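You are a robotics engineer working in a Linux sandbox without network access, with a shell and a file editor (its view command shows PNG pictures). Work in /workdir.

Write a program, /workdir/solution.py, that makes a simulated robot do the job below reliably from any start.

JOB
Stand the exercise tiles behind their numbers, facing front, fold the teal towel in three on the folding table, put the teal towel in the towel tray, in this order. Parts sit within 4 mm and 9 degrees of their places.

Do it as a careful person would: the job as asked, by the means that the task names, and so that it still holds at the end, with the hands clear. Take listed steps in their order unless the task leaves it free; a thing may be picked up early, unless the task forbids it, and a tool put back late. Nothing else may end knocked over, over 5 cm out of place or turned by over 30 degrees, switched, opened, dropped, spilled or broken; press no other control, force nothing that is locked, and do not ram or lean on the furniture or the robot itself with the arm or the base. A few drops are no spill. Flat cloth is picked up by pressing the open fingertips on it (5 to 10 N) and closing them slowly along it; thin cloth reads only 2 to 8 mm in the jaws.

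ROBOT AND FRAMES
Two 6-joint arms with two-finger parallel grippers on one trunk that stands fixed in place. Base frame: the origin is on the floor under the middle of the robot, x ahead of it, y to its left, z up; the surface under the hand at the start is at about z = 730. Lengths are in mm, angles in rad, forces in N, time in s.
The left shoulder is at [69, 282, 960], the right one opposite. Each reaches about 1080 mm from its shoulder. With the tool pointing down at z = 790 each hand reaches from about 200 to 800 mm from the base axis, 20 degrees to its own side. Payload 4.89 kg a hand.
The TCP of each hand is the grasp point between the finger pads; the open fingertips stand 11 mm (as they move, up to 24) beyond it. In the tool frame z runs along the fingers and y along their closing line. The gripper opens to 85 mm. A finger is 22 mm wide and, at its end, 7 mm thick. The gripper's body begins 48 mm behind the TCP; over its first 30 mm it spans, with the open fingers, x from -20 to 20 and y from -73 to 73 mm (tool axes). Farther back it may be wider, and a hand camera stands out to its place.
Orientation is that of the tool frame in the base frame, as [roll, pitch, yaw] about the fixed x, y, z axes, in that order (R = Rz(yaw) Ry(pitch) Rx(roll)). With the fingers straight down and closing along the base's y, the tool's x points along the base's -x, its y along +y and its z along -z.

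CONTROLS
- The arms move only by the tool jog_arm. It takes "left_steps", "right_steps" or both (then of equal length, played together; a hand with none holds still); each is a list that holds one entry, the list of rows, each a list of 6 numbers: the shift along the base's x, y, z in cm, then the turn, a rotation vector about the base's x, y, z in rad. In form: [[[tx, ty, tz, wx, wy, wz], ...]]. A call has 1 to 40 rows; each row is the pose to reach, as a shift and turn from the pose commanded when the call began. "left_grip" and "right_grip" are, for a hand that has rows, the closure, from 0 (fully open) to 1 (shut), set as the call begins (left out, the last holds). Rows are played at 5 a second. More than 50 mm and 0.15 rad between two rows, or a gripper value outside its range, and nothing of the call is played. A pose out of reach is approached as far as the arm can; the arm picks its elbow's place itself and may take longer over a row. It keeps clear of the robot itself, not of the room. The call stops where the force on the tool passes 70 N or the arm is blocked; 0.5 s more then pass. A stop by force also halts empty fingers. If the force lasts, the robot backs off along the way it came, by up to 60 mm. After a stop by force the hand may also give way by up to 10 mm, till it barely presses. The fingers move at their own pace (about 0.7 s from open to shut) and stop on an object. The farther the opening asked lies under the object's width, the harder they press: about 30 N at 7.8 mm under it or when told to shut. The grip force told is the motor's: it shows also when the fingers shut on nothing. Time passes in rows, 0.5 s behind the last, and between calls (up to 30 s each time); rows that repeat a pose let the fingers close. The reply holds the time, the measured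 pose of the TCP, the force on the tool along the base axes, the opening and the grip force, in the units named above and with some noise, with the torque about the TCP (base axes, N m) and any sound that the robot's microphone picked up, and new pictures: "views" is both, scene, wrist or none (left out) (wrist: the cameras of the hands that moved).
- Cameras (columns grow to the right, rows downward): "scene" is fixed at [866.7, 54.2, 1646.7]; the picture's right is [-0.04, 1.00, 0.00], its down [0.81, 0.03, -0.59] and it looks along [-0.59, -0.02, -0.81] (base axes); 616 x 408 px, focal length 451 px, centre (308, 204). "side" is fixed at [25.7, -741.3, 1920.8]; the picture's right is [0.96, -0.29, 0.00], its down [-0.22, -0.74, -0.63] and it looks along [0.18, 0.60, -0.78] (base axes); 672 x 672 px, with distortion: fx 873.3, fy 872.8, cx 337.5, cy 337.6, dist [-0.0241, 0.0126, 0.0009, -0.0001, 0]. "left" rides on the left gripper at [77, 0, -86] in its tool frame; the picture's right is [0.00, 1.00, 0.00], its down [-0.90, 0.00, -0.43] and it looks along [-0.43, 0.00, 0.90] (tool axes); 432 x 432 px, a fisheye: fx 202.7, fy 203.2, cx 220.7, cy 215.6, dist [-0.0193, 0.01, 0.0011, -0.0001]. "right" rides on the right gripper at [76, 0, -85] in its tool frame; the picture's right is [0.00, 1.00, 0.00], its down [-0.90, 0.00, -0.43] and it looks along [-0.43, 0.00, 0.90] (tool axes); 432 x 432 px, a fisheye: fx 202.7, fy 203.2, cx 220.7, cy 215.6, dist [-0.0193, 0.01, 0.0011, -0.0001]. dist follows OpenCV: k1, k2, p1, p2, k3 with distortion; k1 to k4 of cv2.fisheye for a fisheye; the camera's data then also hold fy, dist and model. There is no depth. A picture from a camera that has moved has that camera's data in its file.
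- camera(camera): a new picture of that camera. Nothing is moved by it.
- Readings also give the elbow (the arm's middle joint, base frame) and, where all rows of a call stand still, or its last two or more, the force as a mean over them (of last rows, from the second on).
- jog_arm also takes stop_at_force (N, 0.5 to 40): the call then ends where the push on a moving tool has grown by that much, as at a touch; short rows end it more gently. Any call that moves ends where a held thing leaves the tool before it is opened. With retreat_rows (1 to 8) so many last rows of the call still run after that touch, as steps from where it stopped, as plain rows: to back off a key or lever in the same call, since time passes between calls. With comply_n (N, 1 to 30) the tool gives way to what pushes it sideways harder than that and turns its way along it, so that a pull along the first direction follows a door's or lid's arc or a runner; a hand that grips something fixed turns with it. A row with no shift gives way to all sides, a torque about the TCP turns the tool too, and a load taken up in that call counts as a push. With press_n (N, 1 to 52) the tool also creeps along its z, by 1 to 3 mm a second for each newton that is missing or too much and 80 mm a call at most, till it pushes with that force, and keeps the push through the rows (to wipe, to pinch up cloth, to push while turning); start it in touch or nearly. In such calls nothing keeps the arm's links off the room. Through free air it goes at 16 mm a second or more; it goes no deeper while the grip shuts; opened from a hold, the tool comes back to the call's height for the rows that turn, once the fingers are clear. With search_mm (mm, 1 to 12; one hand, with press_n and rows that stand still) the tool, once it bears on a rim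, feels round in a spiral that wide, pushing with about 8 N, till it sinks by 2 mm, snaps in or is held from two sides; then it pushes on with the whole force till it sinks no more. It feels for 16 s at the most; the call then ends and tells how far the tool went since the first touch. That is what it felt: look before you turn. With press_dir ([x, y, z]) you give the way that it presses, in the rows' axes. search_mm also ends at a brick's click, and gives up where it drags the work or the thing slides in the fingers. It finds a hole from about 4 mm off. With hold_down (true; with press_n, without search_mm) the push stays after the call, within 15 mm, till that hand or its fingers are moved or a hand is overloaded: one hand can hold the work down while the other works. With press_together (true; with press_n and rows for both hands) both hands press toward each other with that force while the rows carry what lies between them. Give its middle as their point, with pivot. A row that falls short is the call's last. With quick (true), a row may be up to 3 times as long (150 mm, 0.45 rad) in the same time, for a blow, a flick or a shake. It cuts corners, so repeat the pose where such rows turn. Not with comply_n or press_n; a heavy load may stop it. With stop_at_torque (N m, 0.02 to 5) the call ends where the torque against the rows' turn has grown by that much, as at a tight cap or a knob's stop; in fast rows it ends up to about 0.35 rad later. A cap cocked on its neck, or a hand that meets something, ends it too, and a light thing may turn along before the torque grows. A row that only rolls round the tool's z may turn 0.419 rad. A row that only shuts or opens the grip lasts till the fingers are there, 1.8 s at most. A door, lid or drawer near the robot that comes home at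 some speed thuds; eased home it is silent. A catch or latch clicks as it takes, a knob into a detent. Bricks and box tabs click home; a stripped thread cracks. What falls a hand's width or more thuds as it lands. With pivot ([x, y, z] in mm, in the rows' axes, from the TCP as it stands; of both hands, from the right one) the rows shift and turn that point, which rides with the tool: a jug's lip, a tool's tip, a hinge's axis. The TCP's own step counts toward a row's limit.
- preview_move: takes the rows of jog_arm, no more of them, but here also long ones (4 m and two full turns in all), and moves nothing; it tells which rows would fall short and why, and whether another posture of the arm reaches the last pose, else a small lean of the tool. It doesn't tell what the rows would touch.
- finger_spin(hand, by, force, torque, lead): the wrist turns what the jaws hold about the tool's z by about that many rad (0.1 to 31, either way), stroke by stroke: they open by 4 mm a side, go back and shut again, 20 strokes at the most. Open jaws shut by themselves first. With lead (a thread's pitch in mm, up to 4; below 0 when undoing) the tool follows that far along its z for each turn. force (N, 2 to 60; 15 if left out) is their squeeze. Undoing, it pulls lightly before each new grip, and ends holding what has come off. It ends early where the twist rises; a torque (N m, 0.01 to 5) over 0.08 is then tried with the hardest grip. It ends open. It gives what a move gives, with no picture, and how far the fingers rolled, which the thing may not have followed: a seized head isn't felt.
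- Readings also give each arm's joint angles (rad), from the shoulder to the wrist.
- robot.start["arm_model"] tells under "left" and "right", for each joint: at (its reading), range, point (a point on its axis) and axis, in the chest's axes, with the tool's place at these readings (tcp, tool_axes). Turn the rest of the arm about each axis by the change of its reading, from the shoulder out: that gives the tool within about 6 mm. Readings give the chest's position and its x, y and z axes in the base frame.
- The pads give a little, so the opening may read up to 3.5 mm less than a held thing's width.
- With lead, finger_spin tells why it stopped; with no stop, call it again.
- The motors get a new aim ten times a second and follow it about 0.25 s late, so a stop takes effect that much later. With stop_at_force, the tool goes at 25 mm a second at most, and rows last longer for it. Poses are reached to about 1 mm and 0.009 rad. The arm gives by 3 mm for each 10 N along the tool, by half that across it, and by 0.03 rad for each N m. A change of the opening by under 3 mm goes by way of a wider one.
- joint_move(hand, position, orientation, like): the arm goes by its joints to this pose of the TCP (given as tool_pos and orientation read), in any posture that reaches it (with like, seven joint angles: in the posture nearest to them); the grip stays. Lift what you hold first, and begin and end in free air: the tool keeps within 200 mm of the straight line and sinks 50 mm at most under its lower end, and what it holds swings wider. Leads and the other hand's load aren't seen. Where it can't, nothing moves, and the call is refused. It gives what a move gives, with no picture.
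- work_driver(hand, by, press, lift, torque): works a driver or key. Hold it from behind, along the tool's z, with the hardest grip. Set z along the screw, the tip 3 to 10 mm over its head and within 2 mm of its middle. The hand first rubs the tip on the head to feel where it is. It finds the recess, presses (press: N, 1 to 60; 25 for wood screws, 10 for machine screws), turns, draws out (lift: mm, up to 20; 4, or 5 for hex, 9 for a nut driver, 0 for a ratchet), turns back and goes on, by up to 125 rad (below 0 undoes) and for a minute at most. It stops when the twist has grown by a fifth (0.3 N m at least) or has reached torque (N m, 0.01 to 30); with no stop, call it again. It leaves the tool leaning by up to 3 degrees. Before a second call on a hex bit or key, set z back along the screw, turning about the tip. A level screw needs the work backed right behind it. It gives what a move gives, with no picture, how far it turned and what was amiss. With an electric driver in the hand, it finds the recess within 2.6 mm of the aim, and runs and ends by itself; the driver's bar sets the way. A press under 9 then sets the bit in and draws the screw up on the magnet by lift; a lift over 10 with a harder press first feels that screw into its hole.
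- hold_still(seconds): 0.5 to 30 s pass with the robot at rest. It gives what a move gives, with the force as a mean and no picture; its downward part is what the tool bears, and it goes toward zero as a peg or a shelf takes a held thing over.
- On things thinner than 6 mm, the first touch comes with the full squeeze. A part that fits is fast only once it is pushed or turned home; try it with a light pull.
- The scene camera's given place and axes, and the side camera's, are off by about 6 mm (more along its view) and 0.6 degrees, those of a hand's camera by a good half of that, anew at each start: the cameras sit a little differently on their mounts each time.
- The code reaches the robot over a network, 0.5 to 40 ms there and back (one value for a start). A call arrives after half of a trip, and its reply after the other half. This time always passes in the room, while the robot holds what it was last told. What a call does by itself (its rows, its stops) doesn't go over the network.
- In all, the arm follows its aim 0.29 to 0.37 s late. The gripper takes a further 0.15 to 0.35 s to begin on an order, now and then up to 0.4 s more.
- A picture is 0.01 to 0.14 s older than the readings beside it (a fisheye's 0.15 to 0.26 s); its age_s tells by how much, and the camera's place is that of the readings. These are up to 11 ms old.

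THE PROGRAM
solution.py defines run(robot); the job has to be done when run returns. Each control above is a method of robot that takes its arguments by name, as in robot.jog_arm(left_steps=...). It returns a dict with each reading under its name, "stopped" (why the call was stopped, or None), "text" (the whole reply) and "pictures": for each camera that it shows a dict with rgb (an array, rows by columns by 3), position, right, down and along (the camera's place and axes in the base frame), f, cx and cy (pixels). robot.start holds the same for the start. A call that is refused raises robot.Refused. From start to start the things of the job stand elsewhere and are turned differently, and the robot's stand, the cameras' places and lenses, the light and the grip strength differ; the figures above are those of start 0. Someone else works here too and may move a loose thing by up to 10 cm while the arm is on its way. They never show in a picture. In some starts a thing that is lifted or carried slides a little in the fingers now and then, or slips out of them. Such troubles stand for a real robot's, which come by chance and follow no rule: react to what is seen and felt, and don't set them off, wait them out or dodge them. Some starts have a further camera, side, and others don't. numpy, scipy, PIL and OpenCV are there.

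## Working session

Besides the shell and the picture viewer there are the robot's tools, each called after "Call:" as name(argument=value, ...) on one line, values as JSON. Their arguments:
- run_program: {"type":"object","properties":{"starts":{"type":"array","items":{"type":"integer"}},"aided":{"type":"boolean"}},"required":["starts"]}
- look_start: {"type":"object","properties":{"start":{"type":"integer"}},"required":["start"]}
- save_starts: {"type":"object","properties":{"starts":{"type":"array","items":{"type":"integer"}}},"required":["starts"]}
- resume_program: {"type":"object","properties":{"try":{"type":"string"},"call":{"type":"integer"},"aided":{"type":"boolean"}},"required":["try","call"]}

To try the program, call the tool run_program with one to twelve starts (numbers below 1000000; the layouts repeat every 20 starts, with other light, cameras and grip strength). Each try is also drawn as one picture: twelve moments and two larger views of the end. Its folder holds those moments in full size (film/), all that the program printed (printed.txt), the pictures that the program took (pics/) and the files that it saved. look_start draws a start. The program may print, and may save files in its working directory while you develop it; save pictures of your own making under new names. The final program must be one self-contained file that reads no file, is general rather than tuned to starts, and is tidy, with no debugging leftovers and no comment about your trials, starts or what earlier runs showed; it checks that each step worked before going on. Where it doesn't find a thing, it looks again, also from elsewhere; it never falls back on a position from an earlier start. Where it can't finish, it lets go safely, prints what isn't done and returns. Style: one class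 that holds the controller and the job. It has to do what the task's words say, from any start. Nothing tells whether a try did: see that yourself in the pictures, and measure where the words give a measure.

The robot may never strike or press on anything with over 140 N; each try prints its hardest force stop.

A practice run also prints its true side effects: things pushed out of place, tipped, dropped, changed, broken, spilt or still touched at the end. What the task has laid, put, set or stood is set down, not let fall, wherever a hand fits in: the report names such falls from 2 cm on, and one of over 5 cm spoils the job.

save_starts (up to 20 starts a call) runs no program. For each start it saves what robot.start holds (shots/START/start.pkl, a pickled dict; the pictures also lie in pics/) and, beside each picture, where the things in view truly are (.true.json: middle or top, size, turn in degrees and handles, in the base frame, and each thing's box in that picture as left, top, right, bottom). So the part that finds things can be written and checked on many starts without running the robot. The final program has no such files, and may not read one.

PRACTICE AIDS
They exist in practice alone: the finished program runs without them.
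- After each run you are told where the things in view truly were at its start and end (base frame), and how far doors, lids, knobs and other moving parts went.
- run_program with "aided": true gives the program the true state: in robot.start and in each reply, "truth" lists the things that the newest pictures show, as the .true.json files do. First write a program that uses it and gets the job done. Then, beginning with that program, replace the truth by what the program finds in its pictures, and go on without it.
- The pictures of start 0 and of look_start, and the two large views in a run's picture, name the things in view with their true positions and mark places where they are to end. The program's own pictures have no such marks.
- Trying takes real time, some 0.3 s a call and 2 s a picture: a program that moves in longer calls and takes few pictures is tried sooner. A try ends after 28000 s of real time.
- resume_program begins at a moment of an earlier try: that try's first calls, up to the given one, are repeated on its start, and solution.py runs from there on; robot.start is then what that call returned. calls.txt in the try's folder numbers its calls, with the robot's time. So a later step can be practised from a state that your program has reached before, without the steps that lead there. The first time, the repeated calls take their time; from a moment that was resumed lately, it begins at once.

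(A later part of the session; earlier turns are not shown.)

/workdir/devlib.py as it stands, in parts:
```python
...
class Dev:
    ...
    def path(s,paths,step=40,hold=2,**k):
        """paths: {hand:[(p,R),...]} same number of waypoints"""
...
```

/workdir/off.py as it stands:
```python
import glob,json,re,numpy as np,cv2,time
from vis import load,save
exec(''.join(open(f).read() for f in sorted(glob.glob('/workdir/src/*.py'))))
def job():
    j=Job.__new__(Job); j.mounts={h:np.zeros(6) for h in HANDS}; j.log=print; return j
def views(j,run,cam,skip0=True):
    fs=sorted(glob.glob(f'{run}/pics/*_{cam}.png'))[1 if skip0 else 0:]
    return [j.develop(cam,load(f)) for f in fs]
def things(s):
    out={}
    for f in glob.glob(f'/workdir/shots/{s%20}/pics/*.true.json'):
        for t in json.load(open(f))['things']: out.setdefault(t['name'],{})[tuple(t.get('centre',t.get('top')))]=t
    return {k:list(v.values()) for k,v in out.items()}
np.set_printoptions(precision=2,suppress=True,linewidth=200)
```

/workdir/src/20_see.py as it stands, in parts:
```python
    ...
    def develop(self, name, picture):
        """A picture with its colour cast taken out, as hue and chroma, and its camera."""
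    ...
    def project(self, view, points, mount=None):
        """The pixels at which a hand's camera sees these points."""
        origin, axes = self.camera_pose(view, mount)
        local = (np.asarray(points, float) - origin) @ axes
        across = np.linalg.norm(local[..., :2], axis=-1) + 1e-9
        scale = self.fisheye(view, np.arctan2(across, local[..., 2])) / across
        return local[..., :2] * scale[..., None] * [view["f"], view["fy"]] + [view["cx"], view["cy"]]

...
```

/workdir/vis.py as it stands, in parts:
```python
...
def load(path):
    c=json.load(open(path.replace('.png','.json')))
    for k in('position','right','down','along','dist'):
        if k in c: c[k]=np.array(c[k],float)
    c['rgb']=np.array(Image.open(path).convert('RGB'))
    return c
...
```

```bash
cd /workdir; sed -n 760,1240p solution.py
```

```text
        contours = cv2.findContours(mask, cv2.RETR_EXTERNAL, cv2.CHAIN_APPROX_NONE)[0]
        return [contour[:, 0, ::-1] * MAP_CELL + MAP_ORIGIN
                for contour in sorted(contours, key=cv2.contourArea, reverse=True)]

    @staticmethod
    def area(outline):
        return cv2.contourArea(outline.astype(np.float32))

    @classmethod
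    def box(cls, outline):
        """Middle, unit vector most nearly ahead, and size along and across it, of the tightest box."""
        middle, size, angle = cv2.minAreaRect(outline.astype(np.float32))
        quarters = round(angle / 90)
        ahead = cls.turn(UP, angle - 90 * quarters)[:2, 0]
        return np.array(middle), ahead, np.array(size[::-1] if quarters % 2 else size)

    @staticmethod
    def corners(outline):
        """The outline's pointed places, each with its edges, its place along the outline and a rating."""
        closed = np.vstack([gaussian_filter1d(outline, 1.5, axis=0, mode="wrap")] * 2)[:len(outline) + 1]
        run = np.r_[0, np.cumsum(np.linalg.norm(np.diff(closed, axis=0), axis=1))]
        rim = np.stack([np.interp(np.arange(0, run[-1], 2.0), run, closed[:, k]) for k in (0, 1)], 1)
        before, after = np.roll(rim, 12, 0) - rim, np.roll(rim, -12, 0) - rim
        sense = np.sign(cv2.contourArea(rim.astype(np.float32), oriented=True))
        angle = np.arctan2(sense * (after[:, 0] * before[:, 1] - after[:, 1] * before[:, 0]),
                           np.sum(after * before, 1)) % (2 * np.pi)
        found = []
        for at in np.flatnonzero((angle == minimum_filter1d(angle, 21, mode="wrap")) & (angle < np.radians(135))):
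            edges, anchors, bend = [], [], 0.0
            for way in (-1, 1):
                points = rim[(at + way * np.arange(4, 31)) % len(rim)]
                anchor = points[:16].mean(0)
                edge = np.linalg.svd(points[:16] - anchor)[2][0]
                edges.append(edge * np.sign(edge @ (points[15] - points[0])))
                anchors.append(anchor)
                bend += np.sqrt(np.mean(((points - anchor) @ [edge[1], -edge[0]]) ** 2))
            meet = np.linalg.lstsq(np.transpose(edges), anchors[1] - anchors[0], rcond=None)[0][0]
            tip = anchors[0] + edges[0] * meet
            tip = rim[at] + (tip - rim[at]) * min(4.5 / (np.linalg.norm(tip - rim[at]) + 1e-9), 1)
            opening = np.degrees(np.arccos(np.clip(edges[0] @ edges[1], -1, 1)))
            found.append(dict(tip=tip, edges=edges, rim=rim, at=at,
                              flaw=max((opening - 90) / 8, (90 - opening) / 20) + bend / 5))
        return found

    @staticmethod
    def hem(corner, other):
        """The outline from one corner to another by the shorter way: its sense, its length and how much it winds."""
        rim = corner["rim"]
        steps = (other["at"] - corner["at"] + len(rim) // 2) % len(rim) - len(rim) // 2
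        points = rim[(corner["at"] + np.sign(steps) * np.arange(6, max(abs(steps) - 6, 12))) % len(rim)]
        course = np.unwrap(np.arctan2(*np.diff(gaussian_filter1d(points, 2, axis=0, mode="nearest"), axis=0).T))
        return int(steps > 0), 2.0 * abs(steps), np.abs(np.diff(course[::3])).sum()

    def teal(self, view, z=CLOTH_Z):
        return self.chart(view, view["saturation"] * self.near_hue(view, TOWEL_HUE, 25) * (view["value"] > 0.05), z)

    def spot_towel(self, views, z):
        """The outline of the largest thing that is teal in all views that show it, or None; and where they cut it."""
        chart = np.fmin.reduce([self.teal(view, z) for view in views])
        outlines = self.outlines(chart, TEAL)
        if not outlines or self.area(outlines[0]) < 12000:
            return None, ()
        unseen = cv2.dilate(np.isnan(chart).astype(np.uint8), np.ones((7, 7)))
        cut = unseen[tuple(((outlines[0] - MAP_ORIGIN) / MAP_CELL).astype(int).T)] > 0
        return outlines[0], outlines[0][cut]

    def still_there(self, view, outline, place):
        """Whether the towel still has this outline round a place."""
        chart, cells = self.teal(view), ((outline - MAP_ORIGIN) / MAP_CELL)[:, ::-1].astype(np.int32)
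        expected = cv2.fillPoly(np.zeros(MAP_SHAPE, np.uint8), [cells], 1) > 0
        near = np.linalg.norm(np.stack(np.indices(MAP_SHAPE), -1) * MAP_CELL + MAP_ORIGIN - place, axis=-1) < 90
        wrong = (near & np.isfinite(chart) & ((chart > TEAL) != expected)).astype(np.uint8)
        return cv2.erode(wrong, np.ones((6, 6))).sum() < 30

    def flap(self, view, outline):
        """How far the part that is folded back reaches from the far edge: to the shadow under its hem."""
        middle, ahead, size = self.box(outline)
        back, side = np.arange(60, size[0] - 60, 2.0), np.arange(25 - size[1] / 2, size[1] / 2 - 25, 2.0)
        points = middle + (size[0] / 2 - back[:, None, None]) * ahead + side[:, None] * self.across(ahead)
        value = self.sample(view["value"], self.project(view, np.insert(points, 2, CLOTH_Z + 6, axis=-1)))
        value = cv2.GaussianBlur(np.log(value + 1e-3), (0, 0), sigmaX=3, sigmaY=1)
        dark = cv2.morphologyEx(value, cv2.MORPH_BLACKHAT, np.ones((9, 1)))
        return np.median(np.max(back[:, None] * (dark >= 0.7 * dark.max(0)), axis=0))

    def spot_tray(self, view):
        """The tray's middle and the direction of its short side, from where wood ends on all four sides; or None."""
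        chart = np.nan_to_num(self.chart(view, view["chroma"] * self.near_hue(view, WOOD_HUE, 16), TRAY_RIM))
        best, score = None, 0.012
        for degrees in range(-20, 21, 2):
            to_map = cv2.getRotationMatrix2D((MAP_SHAPE[1] / 2, MAP_SHAPE[0] / 2), degrees, 1)
            turned, sides = cv2.warpAffine(chart, cv2.invertAffineTransform(to_map), MAP_SHAPE[::-1]), []
            for axis, (half, other_half) in enumerate(itertools.permutations((TRAY / 2 / MAP_CELL).astype(int))):
                rise = uniform_filter1d(gaussian_filter1d(turned, 2, axis, order=1), 2 * other_half, 1 - axis)
                sides += [np.roll(rise, half, axis), -np.roll(rise, -half, axis)]
            match = np.prod(np.clip(sides, 0, None), axis=0) ** 0.25
            _, peak, _, cell = cv2.minMaxLoc(match)
            if peak > score:
                best, score = (MAP_ORIGIN + MAP_CELL * (to_map @ [*cell, 1])[::-1], self.turn(UP, degrees)[:2, 0]), peak
        return best

    def spot_front(self, view):
        """The x of the table's near edge: the last clear step to a lighter white before the tray."""
        chart = self.chart(view, view["value"] - 2 * view["chroma"], TABLE_Z)
        last = int((self.tray[0][0] - TRAY[0] / 2 - 20 - MAP_ORIGIN[0]) / MAP_CELL)
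        rise = np.diff(chart[:last + 1], axis=0)
        shown = np.isfinite(rise)
        rise = gaussian_filter1d(np.where(shown, rise, 0).sum(1) / np.maximum(shown.sum(1), 100), 1)
        steps = np.flatnonzero((rise == maximum_filter1d(rise, 9)) & (rise >= 0.35 * rise.max()))
        return MAP_ORIGIN[0] + MAP_CELL * (steps[-1] + 0.5)

    # ------------------------------------------------------------------ towel

    def look_down(self, spot):
        return self.look_from("left", (spot[0], max(spot[1], -330), 1100), self.down([-1, 0]), 950)

    def find_tray(self):
        """Find the tray, and the table's near edge before it."""
        spots = [(380, 170), (450, 50), (450, 300), (330, 50), (330, 300), (560, 170), (400, -200)]
        for spot in ([self.tray[0]] if self.tray else []) + spots:
            for _ in range(3):
                view = self.look_down(spot)
                tray = self.spot_tray(view)
                if tray is None:
                    break
                if np.linalg.norm(tray[0] - spot) < 70:
                    self.tray = tray
                    self.front = self.front or self.spot_front(view)
                    return
                spot = tray[0]
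        raise self.Failed("the tray is not to be seen")

    def find_towel(self, near, z):
        """The towel's outline at height z, from two places above it, and one of the two views."""
        for spot in (near, (450, -200), (450, 100), (600, -300), (300, -300), (400, 350)):
            for _ in range(3):
                views = [self.look_down(np.add(spot, shift)) for shift in ((30, 90), (-30, -20))]
                outline, cut = self.spot_towel(views, z)
                if outline is None:
                    break
                middle = self.box(outline)[0]
                if np.linalg.norm(middle - spot) < 90:
                    while len(cut) and len(views) < 4:
                        views.append(self.look_down((middle + 2 * cut[len(cut) // 2]) / 3))
                        outline, cut = self.spot_towel(views, z)
                    if outline is not None:
                        return outline, views[1]
                spot = middle
        raise self.Failed("the towel is not to be seen")

    def bed(self):
        """The middle of the towel's near edge when it is laid: beside the other things, in reach of both hands."""
        side = min(self.tray[0][1] - TRAY[1] / 2, self.slot(6)[0][1] - 45, self.side)
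        return np.array([max(self.front + 70, 345), side - 55 - WIDTH / 2])

    def corner_pairs(self, outline, near=None):
        """Pairs of corners, left and right; first those most like the ends of a short edge, near a place if given."""
        def rating(pair):
            _, length, winding = self.hem(*pair)
            middle, line = (pair[0]["tip"] + pair[1]["tip"]) / 2, pair[0]["tip"] - pair[1]["tip"]
            return (pair[0]["flaw"] + pair[1]["flaw"] + min(abs(length - WIDTH + 8) / 12, 8) + winding
                    + (line @ [0.3, 1] < 0) + (0 if near is None else np.linalg.norm(middle - near) / 40))

        corners = self.corners(outline)
        pairs = [(left, right) for left, right in itertools.permutations(corners, 2)
                 if np.linalg.norm(left["tip"] - right["tip"]) > 190
                 and self.unit(left["tip"] - right["tip"])[1] > -0.4]
        return sorted(pairs, key=rating)

    def bite(self, corner, edge):
        """Where to pinch one of a corner's two edges, short of the table's own, and the way into the cloth there."""
        along, across = corner["edges"][edge], corner["edges"][1 - edge]
        inward = self.unit(across - along * (across @ along))
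        place = corner["tip"] + along * MARGIN + inward * (BITE - JAWS / 2)
        overhang = self.front + 14 + abs(inward[0]) * JAWS / 2 - place[0]
        return place + along * np.clip(overhang / max(along[0], 0.3), 0, 90), inward

    def bites(self, pair):
        """For each hand, its bite on the edge between two corners."""
        return {hand: self.bite(corner, self.hem(corner, other)[0])
                for hand, corner, other in zip(HANDS, pair, pair[::-1])}

    def past_rim(self, points):
        """How far outside the tray's rim these points lie."""
        middle, ahead = self.tray
        return np.max(np.abs((points - middle) @ np.c_[ahead, self.across(ahead)]) - TRAY / 2, axis=1)

    def has_room(self, place, inward):
        """Whether a hand can pinch here: clear of all other things, and not where it has twice got no cloth."""
        fingers, body = (place + np.outer([-half, 0, half], inward) for half in (JAWS / 2, 60))
        along, back = ((body - self.stand[0][:2]) @ self.stand[1][:2, :2]).T
        return ((np.all(self.past_rim(fingers) > 20) or np.all(self.past_rim(fingers) < -28))
                and not np.any((np.abs(along) < 3.5 * PITCH + 6) & (back > -50))
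                and self.front + 8 < fingers[:, 0].min() and body[:, 0].max() + 20 < self.front + FREE_DEPTH
                and fingers[:, 1].min() > self.tray[0][1] - TRAY[1] / 2 - FREE_WIDTH
                and sum(np.linalg.norm(place - miss) < 18 for miss in self.misses) < 2)

    def grip_for(self, hand, bite, goal, spin=0.0):
        """The upright axes for a bite that best let the wrist go on to a goal, turning by spin degrees."""
        def strain(axes):
            turned = self.turn(UP, spin) @ axes
            heading, roll = self.heading(hand, (*bite[0], TABLE_Z), axes)
            reached, last_roll = self.heading(hand, (*goal[:2], TABLE_Z), turned)
            facing_other = turned[1, 0] * SIDE[hand] < -0.5
            return max(abs(roll), abs(last_roll)) + abs(reached - heading - spin) + 30 * facing_other

        return min((self.down(side * np.cross(UP, [*bite[1], 0])) for side in (-1, 1)), key=strain)

    def pinch(self, bites, grips, outline, layers=1, onward=None):
        """Press the fingertips on the cloth and close them along it, if the towel still has this outline.

        On several layers the hands tip their outer fingers down to the table, and the inner
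        ones stay in place. Poses that the hands are to go on to have to be in reach as well.
        """
        jaws, tip, shift = (JAWS, 0, 0) if layers == 1 else (STACK_JAWS, -8, STACK_JAWS / 5)
        paths = {}
        for hand, (place, inward) in bites.items():
            middle, inward = np.array([*place, TABLE_Z + TIP]), np.r_[inward, 0]
            axes = self.lean(hand, middle, self.turn(np.cross(UP, inward), tip) @ grips[hand], inward)
            paths[hand] = [(middle + UP * height, axes) for height in (190, 70, 10)]
        if not (all(self.has_room(*bite) for bite in bites.values()) and self.reaches(paths)
                and (onward is None or self.reaches({hand: paths[hand] + onward[hand] for hand in bites}))):
            raise self.Unreachable("the towel lies out of the hands' reach")
        self.misses += [place for place, _ in bites.values()]
        self.travel({hand: path[:1] for hand, path in paths.items()}, rest=0, opening=jaws, exact=False)
        self.travel({hand: path[1:2] for hand, path in paths.items()}, rest=3, exact=False)
        if any(np.linalg.norm(self.place(hand) - path[1][0]) > 10 for hand, path in paths.items()):
            raise self.Missed("the hands do not get to the towel")
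        if "left" in bites and not self.still_there(self.look("left"), outline, bites["left"][0]):
            raise self.Missed("the towel has moved")
        self.travel({hand: path[2:] for hand, path in paths.items()}, step=6, stop_at_force=10, exact=False)
        if any(self.place(hand)[2] > path[2][0][2] + 35 for hand, path in paths.items()):
            raise self.Missed("something is in the hands' way")
        press = dict(press_n=7, press_dir=[0, 0, -1])
        self.stay(bites, 10, **press)
        for opening in (jaws / 2, 0):
            self.travel({hand: [(self.place(hand) + np.r_[bites[hand][1], 0] * shift, None)] for hand in bites},
                        step=6, opening=opening, exact=False, **press)
        if not all(self.holds(hand) for hand in bites):
            self.misses[-len(bites):] = [place for hand, (place, _) in bites.items() if not self.holds(hand)]
            raise self.Missed("the fingers got no cloth")
        self.misses = []

    def carry(self, grips, stations, span, **options):
        """Take the middle between the hands through stations (x, y, z); span runs from the right hand to the left."""
        paths = {}
        for hand in grips:
            places = [np.array(station, float) + np.r_[span, 0] * SIDE[hand] / 2 for station in stations]
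            paths[hand] = [(place, self.lean(hand, place, grips[hand])) for place in places]
        return self.travel(paths, **{"step": 18, **options})

    def release(self, hands=HANDS):
        """Open the hands, take them straight up, and make room for the left one to look."""
        self.stay(hands, 4, opening=34)
        self.travel({hand: [(self.place(hand) * [1, 1, 0] + UP * max(self.place(hand)[2], 900), None)]
                     for hand in hands}, step=20, rest=0, exact=False)
        self.park("right")

    def hang(self, bites, spot, outline):
        """Lift the towel by two bites and draw them taut, the left one at a spot; the hands' axes and span.

        A long span is drawn out farther ahead, where the arms have room for it.
        """
        line, ahead = bites["left"][0] - bites["right"][0], np.array([180.0, 0, 0])
        twist, span = -self.bearing([line[1], -line[0]]), np.linalg.norm(line) - 4
        start = np.r_[bites["right"][0] + line / 2, TABLE_Z + TIP + 90]
        end = spot - [0, span / 2, 0] + ahead * (span > SHORT_SPAN)
        grips, hung, paths = {}, {}, {}
        for hand, bite in bites.items():
            spin, arm = twist + (90 - self.bearing(bite[1]) - twist) % 180 - 90, np.array([0, SIDE[hand] * span / 2, 0])
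            grips[hand], paths[hand] = self.grip_for(hand, bite, end + arm, spin), []
            for share in (0, 1 / 3, 2 / 3, 1):
                place = start + (end - start) * share + self.turn(UP, twist * (share - 1)) @ arm
                hung[hand] = self.turn(UP, spin * share) @ grips[hand]
                paths[hand].append((place, self.lean(hand, place, hung[hand])))
        self.pinch(bites, grips, outline, onward=paths)
        self.travel({hand: [(self.place(hand) + UP * 90, None)] for hand in HANDS}, step=20, rest=0, exact=False)
        self.travel({hand: path[1:] for hand, path in paths.items()}, step=25, exact=False)
        if span > SHORT_SPAN or not self.touch("right", spot - [0, SHORT_SPAN + 5, 0], force=3, step=3, exact=False):
            span = max(span, SHORT_SPAN)
            self.carry(hung, [spot + ahead - [0, span / 2, 0]], (0, span), step=25, exact=False)
            self.touch("right", spot + ahead - [0, max(LENGTH + 20, span), 0], force=3, step=3, exact=False)
        if not all(self.holds(hand) for hand in HANDS):
            raise self.Slipped("a hand has lost the towel")
        return hung, self.place("left")[1] - self.place("right")[1] - 4

    def lay_out(self, outline, neat):
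        """Lift the towel by two corners and lay it down open; the stage that this should bring it to.

        If they are the ends of a short edge, that third is folded back. A towel that was
        not neat before hangs askew, and gets more room.
        """
        x, y = self.bed() + ([0, 0] if neat else [8, -25])
        left, top = y + WIDTH / 2 - MARGIN, TIP + LENGTH - BITE + (30 if neat else 50)
        for pair in self.corner_pairs(outline, (x, y) if neat else None)[:6]:
            with contextlib.suppress(self.Unreachable):
                grips, span = self.hang(self.bites(pair), np.array([x - 75, left, TABLE_Z + top]), outline)
                break
        else:
            return self.fetch(outline)
        if span < SHORT_SPAN - 5:
            end, stage = (193, ONE_FOLD) if neat else (165, OPENED)
            path = [(-75, top)] * 6 + [(265, 270), (300, 170), (end + 55, 130), (end + 15, 80), (end, 40)]
        else:
            path, stage = [(250, 400), (250, 290), (120, 170), (15, 70), (-15, 40)], HEAP
        self.carry(grips, [(x + ahead, left - span / 2, TABLE_Z + up) for ahead, up in path], (0, span), exact=False)
        self.release()
        return stage

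    def draw_out(self, hand):
        """Lay down a towel that hangs from one hand, drawn out along the clear part of the table."""
        x, y = self.bed()
        self.park("left" if hand == "right" else "right")
        if hand == "right":
            end = max(y - 330, self.tray[0][1] - TRAY[1] / 2 - FREE_WIDTH + 70)
            path = [(x + 80, end + 480, 600), (x + 80, end + 480, 560), (x + 80, end, 40)]
        else:
            path = [(x + 190, y + 20, 560), (x + 190, y + 20, 440), (x - 40, y + 90, 40)]
        path.insert(0, (*self.place(hand)[:2], max(self.place(hand)[2] - TABLE_Z, 560)))
        self.carry({hand: self.down([-1, 0])}, np.add(path, UP * TABLE_Z), (0, 0), step=25, exact=False)
        self.release([hand])

    def fetch(self, outline):
        """Lift the towel with one hand, by a corner if it can, so that it falls open, and lay it down."""
        corners = sorted(self.corners(outline), key=lambda corner: corner["flaw"])
        bites = [self.bite(corner, edge) for corner in corners if corner["flaw"] < 6 for edge in (0, 1)]
        middle = outline.mean(0)
        bites += [(place, np.array([0.0, 1.0])) for place in [middle, *(middle + outline[::len(outline) // 8]) / 2]
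                  if cv2.pointPolygonTest(outline.astype(np.float32), place.tolist(), True) > JAWS / 2]
        for hand, other in (HANDS[::-1], HANDS):
            self.park(other)
            for bite in bites:
                with contextlib.suppress(self.Unreachable):
                    self.pinch({hand: bite}, {hand: self.grip_for(hand, bite, bite[0])}, outline)
                    self.draw_out(hand)
                    return HEAP
        raise self.Failed("the towel lies out of the hands' reach")

    def fold_over(self, outline):
        """Fold the near third over the other two."""
        middle, ahead, size = self.box(outline)
        pairs = self.corner_pairs(outline, middle - ahead * size[0] / 2)
        if not pairs:
            raise self.Unreachable("the towel shows no corners")
        bites = self.bites(pairs[0])
        grips = {hand: self.grip_for(hand, bites[hand], bites[hand][0] + ahead * 260) for hand in HANDS}
        self.pinch(bites, grips, outline)
        start = (self.place("left") + self.place("right"))[:2] / 2
        span = self.across(ahead) * (np.linalg.norm(self.place("left") - self.place("right")) - 2)
        end = middle + ahead * (size[0] / 2 - 38)
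        arc = [(0, 10), (0.03, 30), (0.15, 75), (0.35, 110), (0.55, 115), (0.8, 90), (0.95, 55), (1, 33)]
        stations = [(*start + (end - start) * share, TABLE_Z + TIP + height) for share, height in arc]
        try:
            self.carry(grips, stations, span, step=15, exact=False)
        except self.Slipped:
            reached = (self.place("left") + self.place("right"))[0] / 2
            self.carry(grips, [at for at in stations[:0:-1] if at[0] < reached] + stations[:1], span, exact=False)
            raise self.Missed("a corner slipped out of the fingers")
        self.release()
        return FOLDED

    def put_in_tray(self, outline):
        """Take the folded towel by its two ends, held taut, and set it down in the tray."""
        middle, ahead, size = self.box(outline)
        goal, across = self.tray[0] + self.tray[1] * 4, self.across(ahead)
        half = size[1] / 2 - STACK_BITE + STACK_JAWS / 2
        bites = {hand: (middle + across * SIDE[hand] * half, -across * SIDE[hand]) for hand in HANDS}
        grips = {hand: self.grip_for(hand, bites[hand], goal + across * SIDE[hand] * half) for hand in HANDS}
        self.pinch(bites, grips, outline, layers=3)
        span = np.linalg.norm(self.place("left") - self.place("right")) - 3
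        start = (self.place("left") + self.place("right"))[:2] / 2
        spin = self.turn(UP, self.bearing(self.tray[1]) - self.bearing(ahead))
        ends = {"left": ({hand: spin @ grips[hand] for hand in HANDS}, goal, self.across(self.tray[1]) * span),
                "right": (grips, start, across * span)}
        high, leader = TRAY_RIM + 95, "left"
        try:
            self.carry(grips, [(*start, high)], across * span, step=12, rest=0, exact=False)
            self.carry(ends["left"][0], [(goal[0], start[1], high), (*goal, high)], ends["left"][2], step=25)
        except self.Slipped:
            leader = "left" if self.holds("left") else "right"  # the loose end has to trail
            grips, goal, line = ends[leader]
            short = goal - self.unit(line) * SIDE[leader] * 100
            self.carry(grips, [(self.tray[0][0], self.place("left")[1] - span / 2, high), (*short, high)], line)
        grips, goal, line = ends[leader]
        self.carry(grips, [(*goal, TRAY_RIM + 45)], line, step=15, rest=3, exact=False)
        self.carry(grips, [(*goal, TRAY_FLOOR + TIP + 7)], line, step=5, stop_at_force=6, exact=False)
        self.release()

    def has_shape(self, outline, length, slack):
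        """Whether the outline is a rectangle of this length by the towel's width."""
        _, _, size = self.box(outline)
        return (abs(size[0] - length) < slack and abs(size[1] - WIDTH - 3) < slack + 2
                and self.area(outline) > (size[0] - slack - 2) * (size[1] - slack))

    def stage_seen(self, aim, outline, view, slack):
        """How far the towel has got: to the stage that the last move aimed at, or to an earlier one."""
        if aim == FOLDED:
            return FOLDED if self.has_shape(outline, LENGTH / 3 + 5, slack + 6) else HEAP
        if (aim == ONE_FOLD and self.has_shape(outline, LENGTH * 2 / 3 + 8, slack)
                and self.box(outline)[2][0] + self.flap(view, outline) > LENGTH + 5 - slack):
            return ONE_FOLD
        return OPENED if aim != HEAP and self.area(outline) > 0.52 * LENGTH * WIDTH else HEAP

    def stow_towel(self):
        """Fold the towel and put it in the tray, looking after each move at what it has brought about.

        A towel that gets no further, or lies unfolded on the tray, is shaken out from one hand.
        """
        self.find_tray()
        stage, effort, slack, expected = HEAP, 0, 8, self.bed() + [30, 100]
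        for _ in range(40):
            outline, view = self.find_towel(expected, STACK_Z if stage == FOLDED else CLOTH_Z)
            stage, expected = self.stage_seen(stage, outline, view, slack), self.bed() + [WIDTH / 2, 0]
            self.done.discard("fold")
            if stage == FOLDED:
                self.done.add("fold")
                self.find_tray()
                if np.all(self.past_rim(outline) < -3):
                    return
            roomy = stage != HEAP or self.area(outline) > 0.52 * LENGTH * WIDTH
            effort += 1 if roomy else 2
            try:
                if effort > 6 + 3 * stage + 2 * roomy or (stage != FOLDED and np.any(self.past_rim(outline) < -10)):
                    stage, effort = self.fetch(outline), 0
                elif stage == FOLDED:
                    self.put_in_tray(outline)
                    expected = self.tray[0]
                elif stage == ONE_FOLD:
                    stage = self.fold_over(outline)
                else:
                    stage, slack = self.lay_out(outline, neat=stage == OPENED), min(slack + 1.5 * stage, 20)
            except self.Unreachable:
                effort = np.inf
            except self.Missed:
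                self.release()
            except (self.Slipped, self.Blocked):
                self.let_down()
                stage = HEAP
        raise self.Failed("the towel does not come to lie as it should")

    def let_down(self):
        """Lay down what is left in the hands, from one of them."""
        for hand, other in (HANDS[::-1], HANDS):
            if self.holds(hand):
                self.stay([other], 4, opening=34)
                with contextlib.suppress(self.Slipped):
                    return self.draw_out(hand)
        return self.release()
    # ------------------------------------------------------------------ the whole job

    def empty_hands(self):
        """Set down whatever the hands hold, and open them."""
        holding = [hand for hand in HANDS if self.holds(hand)]
        if holding:
            drop = min(self.place(hand)[2] for hand in holding) - TABLE_Z - TIP - 10
            self.travel({hand: [(self.place(hand) - UP * drop, None)] for hand in holding},
                        step=5, stop_at_force=4, exact=False)
            self.release(holding)

    def run(self):
        try:
            self.stand_tiles()
            self.done.add("tiles")
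            self.stow_towel()
            self.done.add("tray")
            if self.stray_tiles():
                self.done.discard("tiles")
                self.stand_tiles()
                self.done.add("tiles")
        except Exception as trouble:  # whatever went wrong, the hands still have to let go
            print(f"Stopped: {trouble}.")
        for step in (self.empty_hands, lambda: self.park("right"), lambda: self.park("left")):
            with contextlib.suppress(self.Failed, self.Slipped, self.robot.Refused):
                step()
        missing = [words for step, words in STEPS.items() if step not in self.done]
        print(f"Not done: {'; '.join(missing)}." if missing else "The job is done.")


def run(robot):
    Job(robot).run()
```

```bash
cd /workdir; sed -n 165,300p runs/043_start1023/calls.txt | cut -c1-150; ls runs/043_start1023/pics/*.png | xargs -n1 basename | tr '\n' ' '
```

```text
165 267.2 s jog_arm
166 269.1 s jog_arm
167 272.0 s jog_arm
168 273.7 s jog_arm
169 278.9 s jog_arm
170 281.5 s jog_arm
171 290.2 s jog_arm
172 292.7 s jog_arm
173 295.2 s jog_arm
174 297.3 s jog_arm
175 301.0 s jog_arm
176 305.1 s jog_arm
177 305.1 s camera
178 307.4 s jog_arm
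179 307.4 s camera
180 307.8 s preview_move
181 307.8 s preview_move
182 311.3 s jog_arm
183 313.2 s jog_arm
184 313.2 s camera
185 317.1 s jog_arm
186 319.8 s jog_arm
187 321.7 s jog_arm
188 324.2 s jog_arm
189 325.9 s jog_arm
190 330.0 s jog_arm
191 331.8 s jog_arm
192 340.5 s jog_arm
193 342.6 s jog_arm
194 344.7 s jog_arm
195 346.8 s jog_arm
196 350.6 s jog_arm
197 354.7 s jog_arm
198 354.8 s camera
199 357.0 s jog_arm
200 357.0 s camera
201 357.3 s preview_move
202 357.4 s preview_move
203 361.1 s jog_arm
204 363.2 s jog_arm
205 363.2 s camera
206 366.9 s jog_arm
207 369.6 s jog_arm
208 371.5 s jog_arm
209 377.6 s jog_arm
210 379.3 s jog_arm
211 383.4 s jog_arm
212 385.6 s jog_arm
213 394.3 s jog_arm
214 396.4 s jog_arm
215 399.4 s jog_arm
216 401.5 s jog_arm
217 405.2 s jog_arm
218 409.3 s jog_arm
219 409.3 s camera
220 411.6 s jog_arm
221 411.6 s camera
222 411.9 s preview_move
223 411.9 s preview_move
224 415.6 s jog_arm
225 417.8 s jog_arm
226 417.8 s camera
227 421.6 s jog_arm
228 424.3 s jog_arm
229 427.0 s jog_arm
230 429.9 s jog_arm
231 431.6 s jog_arm
232 435.7 s jog_arm
233 437.8 s jog_arm
234 446.5 s jog_arm
235 448.6 s jog_arm
236 450.7 s jog_arm
237 452.8 s jog_arm
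238 456.5 s jog_arm
239 460.6 s jog_arm
240 460.6 s camera
241 462.8 s jog_arm
242 462.8 s camera
243 463.2 s preview_move
244 466.5 s jog_arm
245 468.6 s jog_arm
246 468.6 s camera
247 472.4 s jog_arm
248 475.1 s jog_arm
249 477.0 s jog_arm
250 483.1 s jog_arm
251 489.6 s jog_arm
252 491.5 s jog_arm
253 493.4 s jog_arm
254 496.9 s jog_arm
255 501.1 s jog_arm
256 501.1 s camera
257 503.3 s jog_arm
258 503.3 s camera
259 507.7 s jog_arm
260 507.7 s camera
261 508.5 s preview_move
262 511.2 s jog_arm
263 513.3 s jog_arm
264 513.3 s camera
265 517.1 s jog_arm
266 519.8 s jog_arm
267 521.3 s jog_arm
268 523.7 s jog_arm
269 526.0 s jog_arm
270 532.9 s jog_arm
271 535.0 s jog_arm
272 537.5 s jog_arm
273 540.5 s jog_arm
274 542.6 s jog_arm
275 547.1 s jog_arm
276 549.6 s jog_arm
277 549.6 s camera
278 551.9 s jog_arm
279 551.9 s camera
280 553.7 s jog_arm
281 553.7 s camera
282 556.8 s jog_arm
283 556.8 s camera
284 558.9 s jog_arm
285 558.9 s camera
286 560.6 s jog_arm
287 564.1 s jog_arm
000_left.png 000_right.png 000_scene.png 000_side.png 003_left.png 006_left.png 008_left.png 011_left.png 013_left.png 016_left.png 018_left.png 026_left.png 040_left.png 043_left.png 051_left.png 067_left.png 069_left.png 077_left.png 089_left.png 091_left.png 099_left.png 112_left.png 114_left.png 121_left.png 134_left.png 136_left.png 143_left.png 158_left.png 160_left.png 167_left.png 181_left.png 183_left.png 185_left.png 187_left.png 189_left.png 195_left.png 211_left.png 214_left.png 219_left.png 235_left.png 237_left.png 243_left.png 259_left.png 261_left.png 266_left.png 282_left.png 284_left.png 288_left.png 300_left.png 302_left.png 304_left.png 308_left.png 322_left.png 324_left.png 326_left.png 328_left.png 330_left.png 
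```

```bash
cd /workdir; cat > /tmp/seq.py <<'E'
import sys; sys.path.insert(0,'/workdir')
from off import *
j=job()
d=sys.argv[1]; A=[]
for n in sys.argv[2:]:
    v=j.develop('left',load(f'{d}/pics/{int(n):03d}_left.png'))
    xs=np.arange(800,200,-1.5); ys=np.arange(120,-480,-1.5)
    g=np.stack(list(np.meshgrid(xs,ys,indexing='ij'))+[np.full((len(xs),len(ys)),734.)],-1)
    p=j.project(v,g).astype(np.float32)
    im=cv2.remap(v['rgb'],p[...,0],p[...,1],cv2.INTER_CUBIC)
    cv2.putText(im,n,(5,20),0,0.7,(255,0,0),2); A.append(im)
while len(A)%3: A.append(np.zeros_like(A[0]))
cv2.imwrite('/tmp/seq.png',np.vstack([np.hstack(A[i:i+3]) for i in range(0,len(A),3)])[...,::-1])
E
python3 /tmp/seq.py runs/043_start1023 189 214 237 261 284 302; cat build.sh; ls src; tail -3 src/50_towel.py | cat -A | cut -c1-60; head -3 src/[6-9]*.py | cut -c1-100
```

```text
#!/bin/bash
# build.sh [extra file]: development build; build.sh final: without the debugging lines
cd /workdir
if [ "$1" = final ]; then cat src/*.py | grep -v '# DEBUG$' > solution.py
else cat src/*.py $1 > solution.py; fi
python3 -m py_compile solution.py
00_head.py
10_move.py
20_see.py
30_tiles.py
40_cloth_see.py
50_towel.py
60_main.py
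                with contextlib.suppress(self.Slipped):$
                    return self.draw_out(hand)$
        return self.release()$
    # ------------------------------------------------------------------ the whole job

    def empty_hands(self):
```

View /tmp/seq.png

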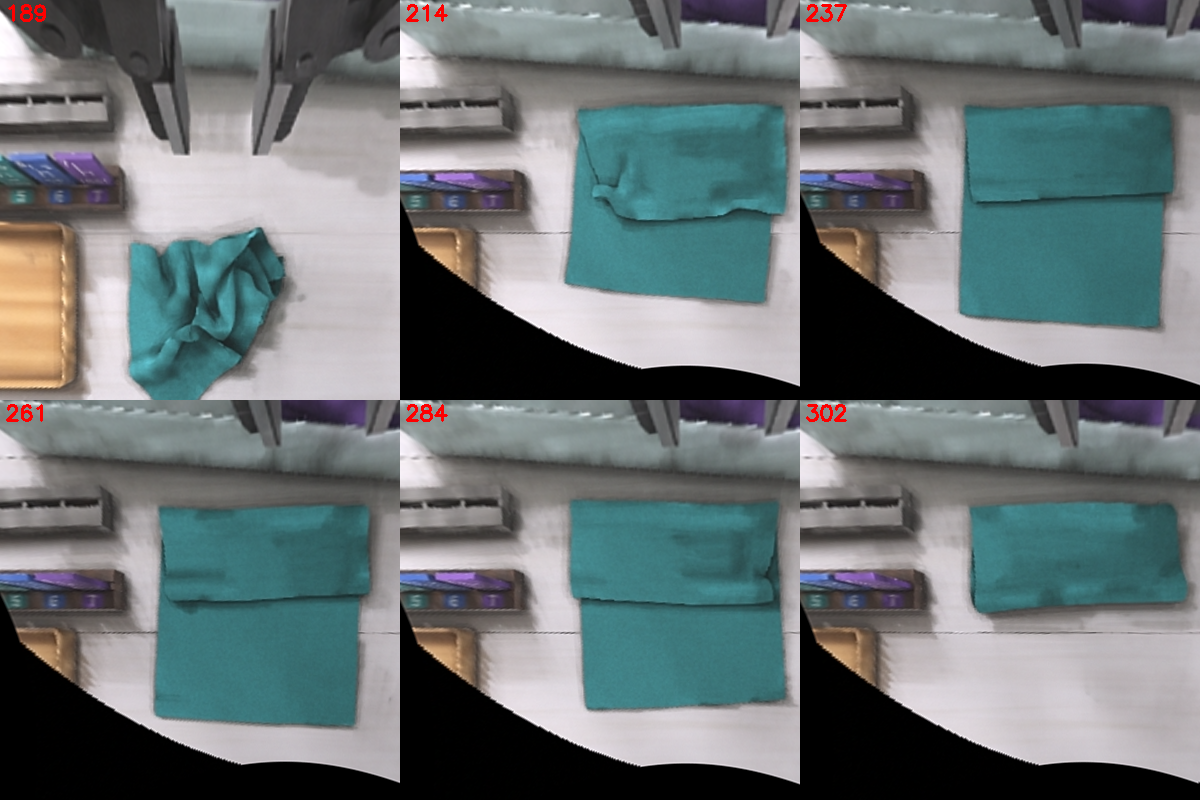

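```bash
cd /workdir; echo >> src/50_towel.py; ./build.sh final; diff solution.py keep/final_043.py; cp solution.py keep/final_044.py; rm -rf keep/src_044; cp -r src keep/src_044
```

```text
1207d1206
< 
```

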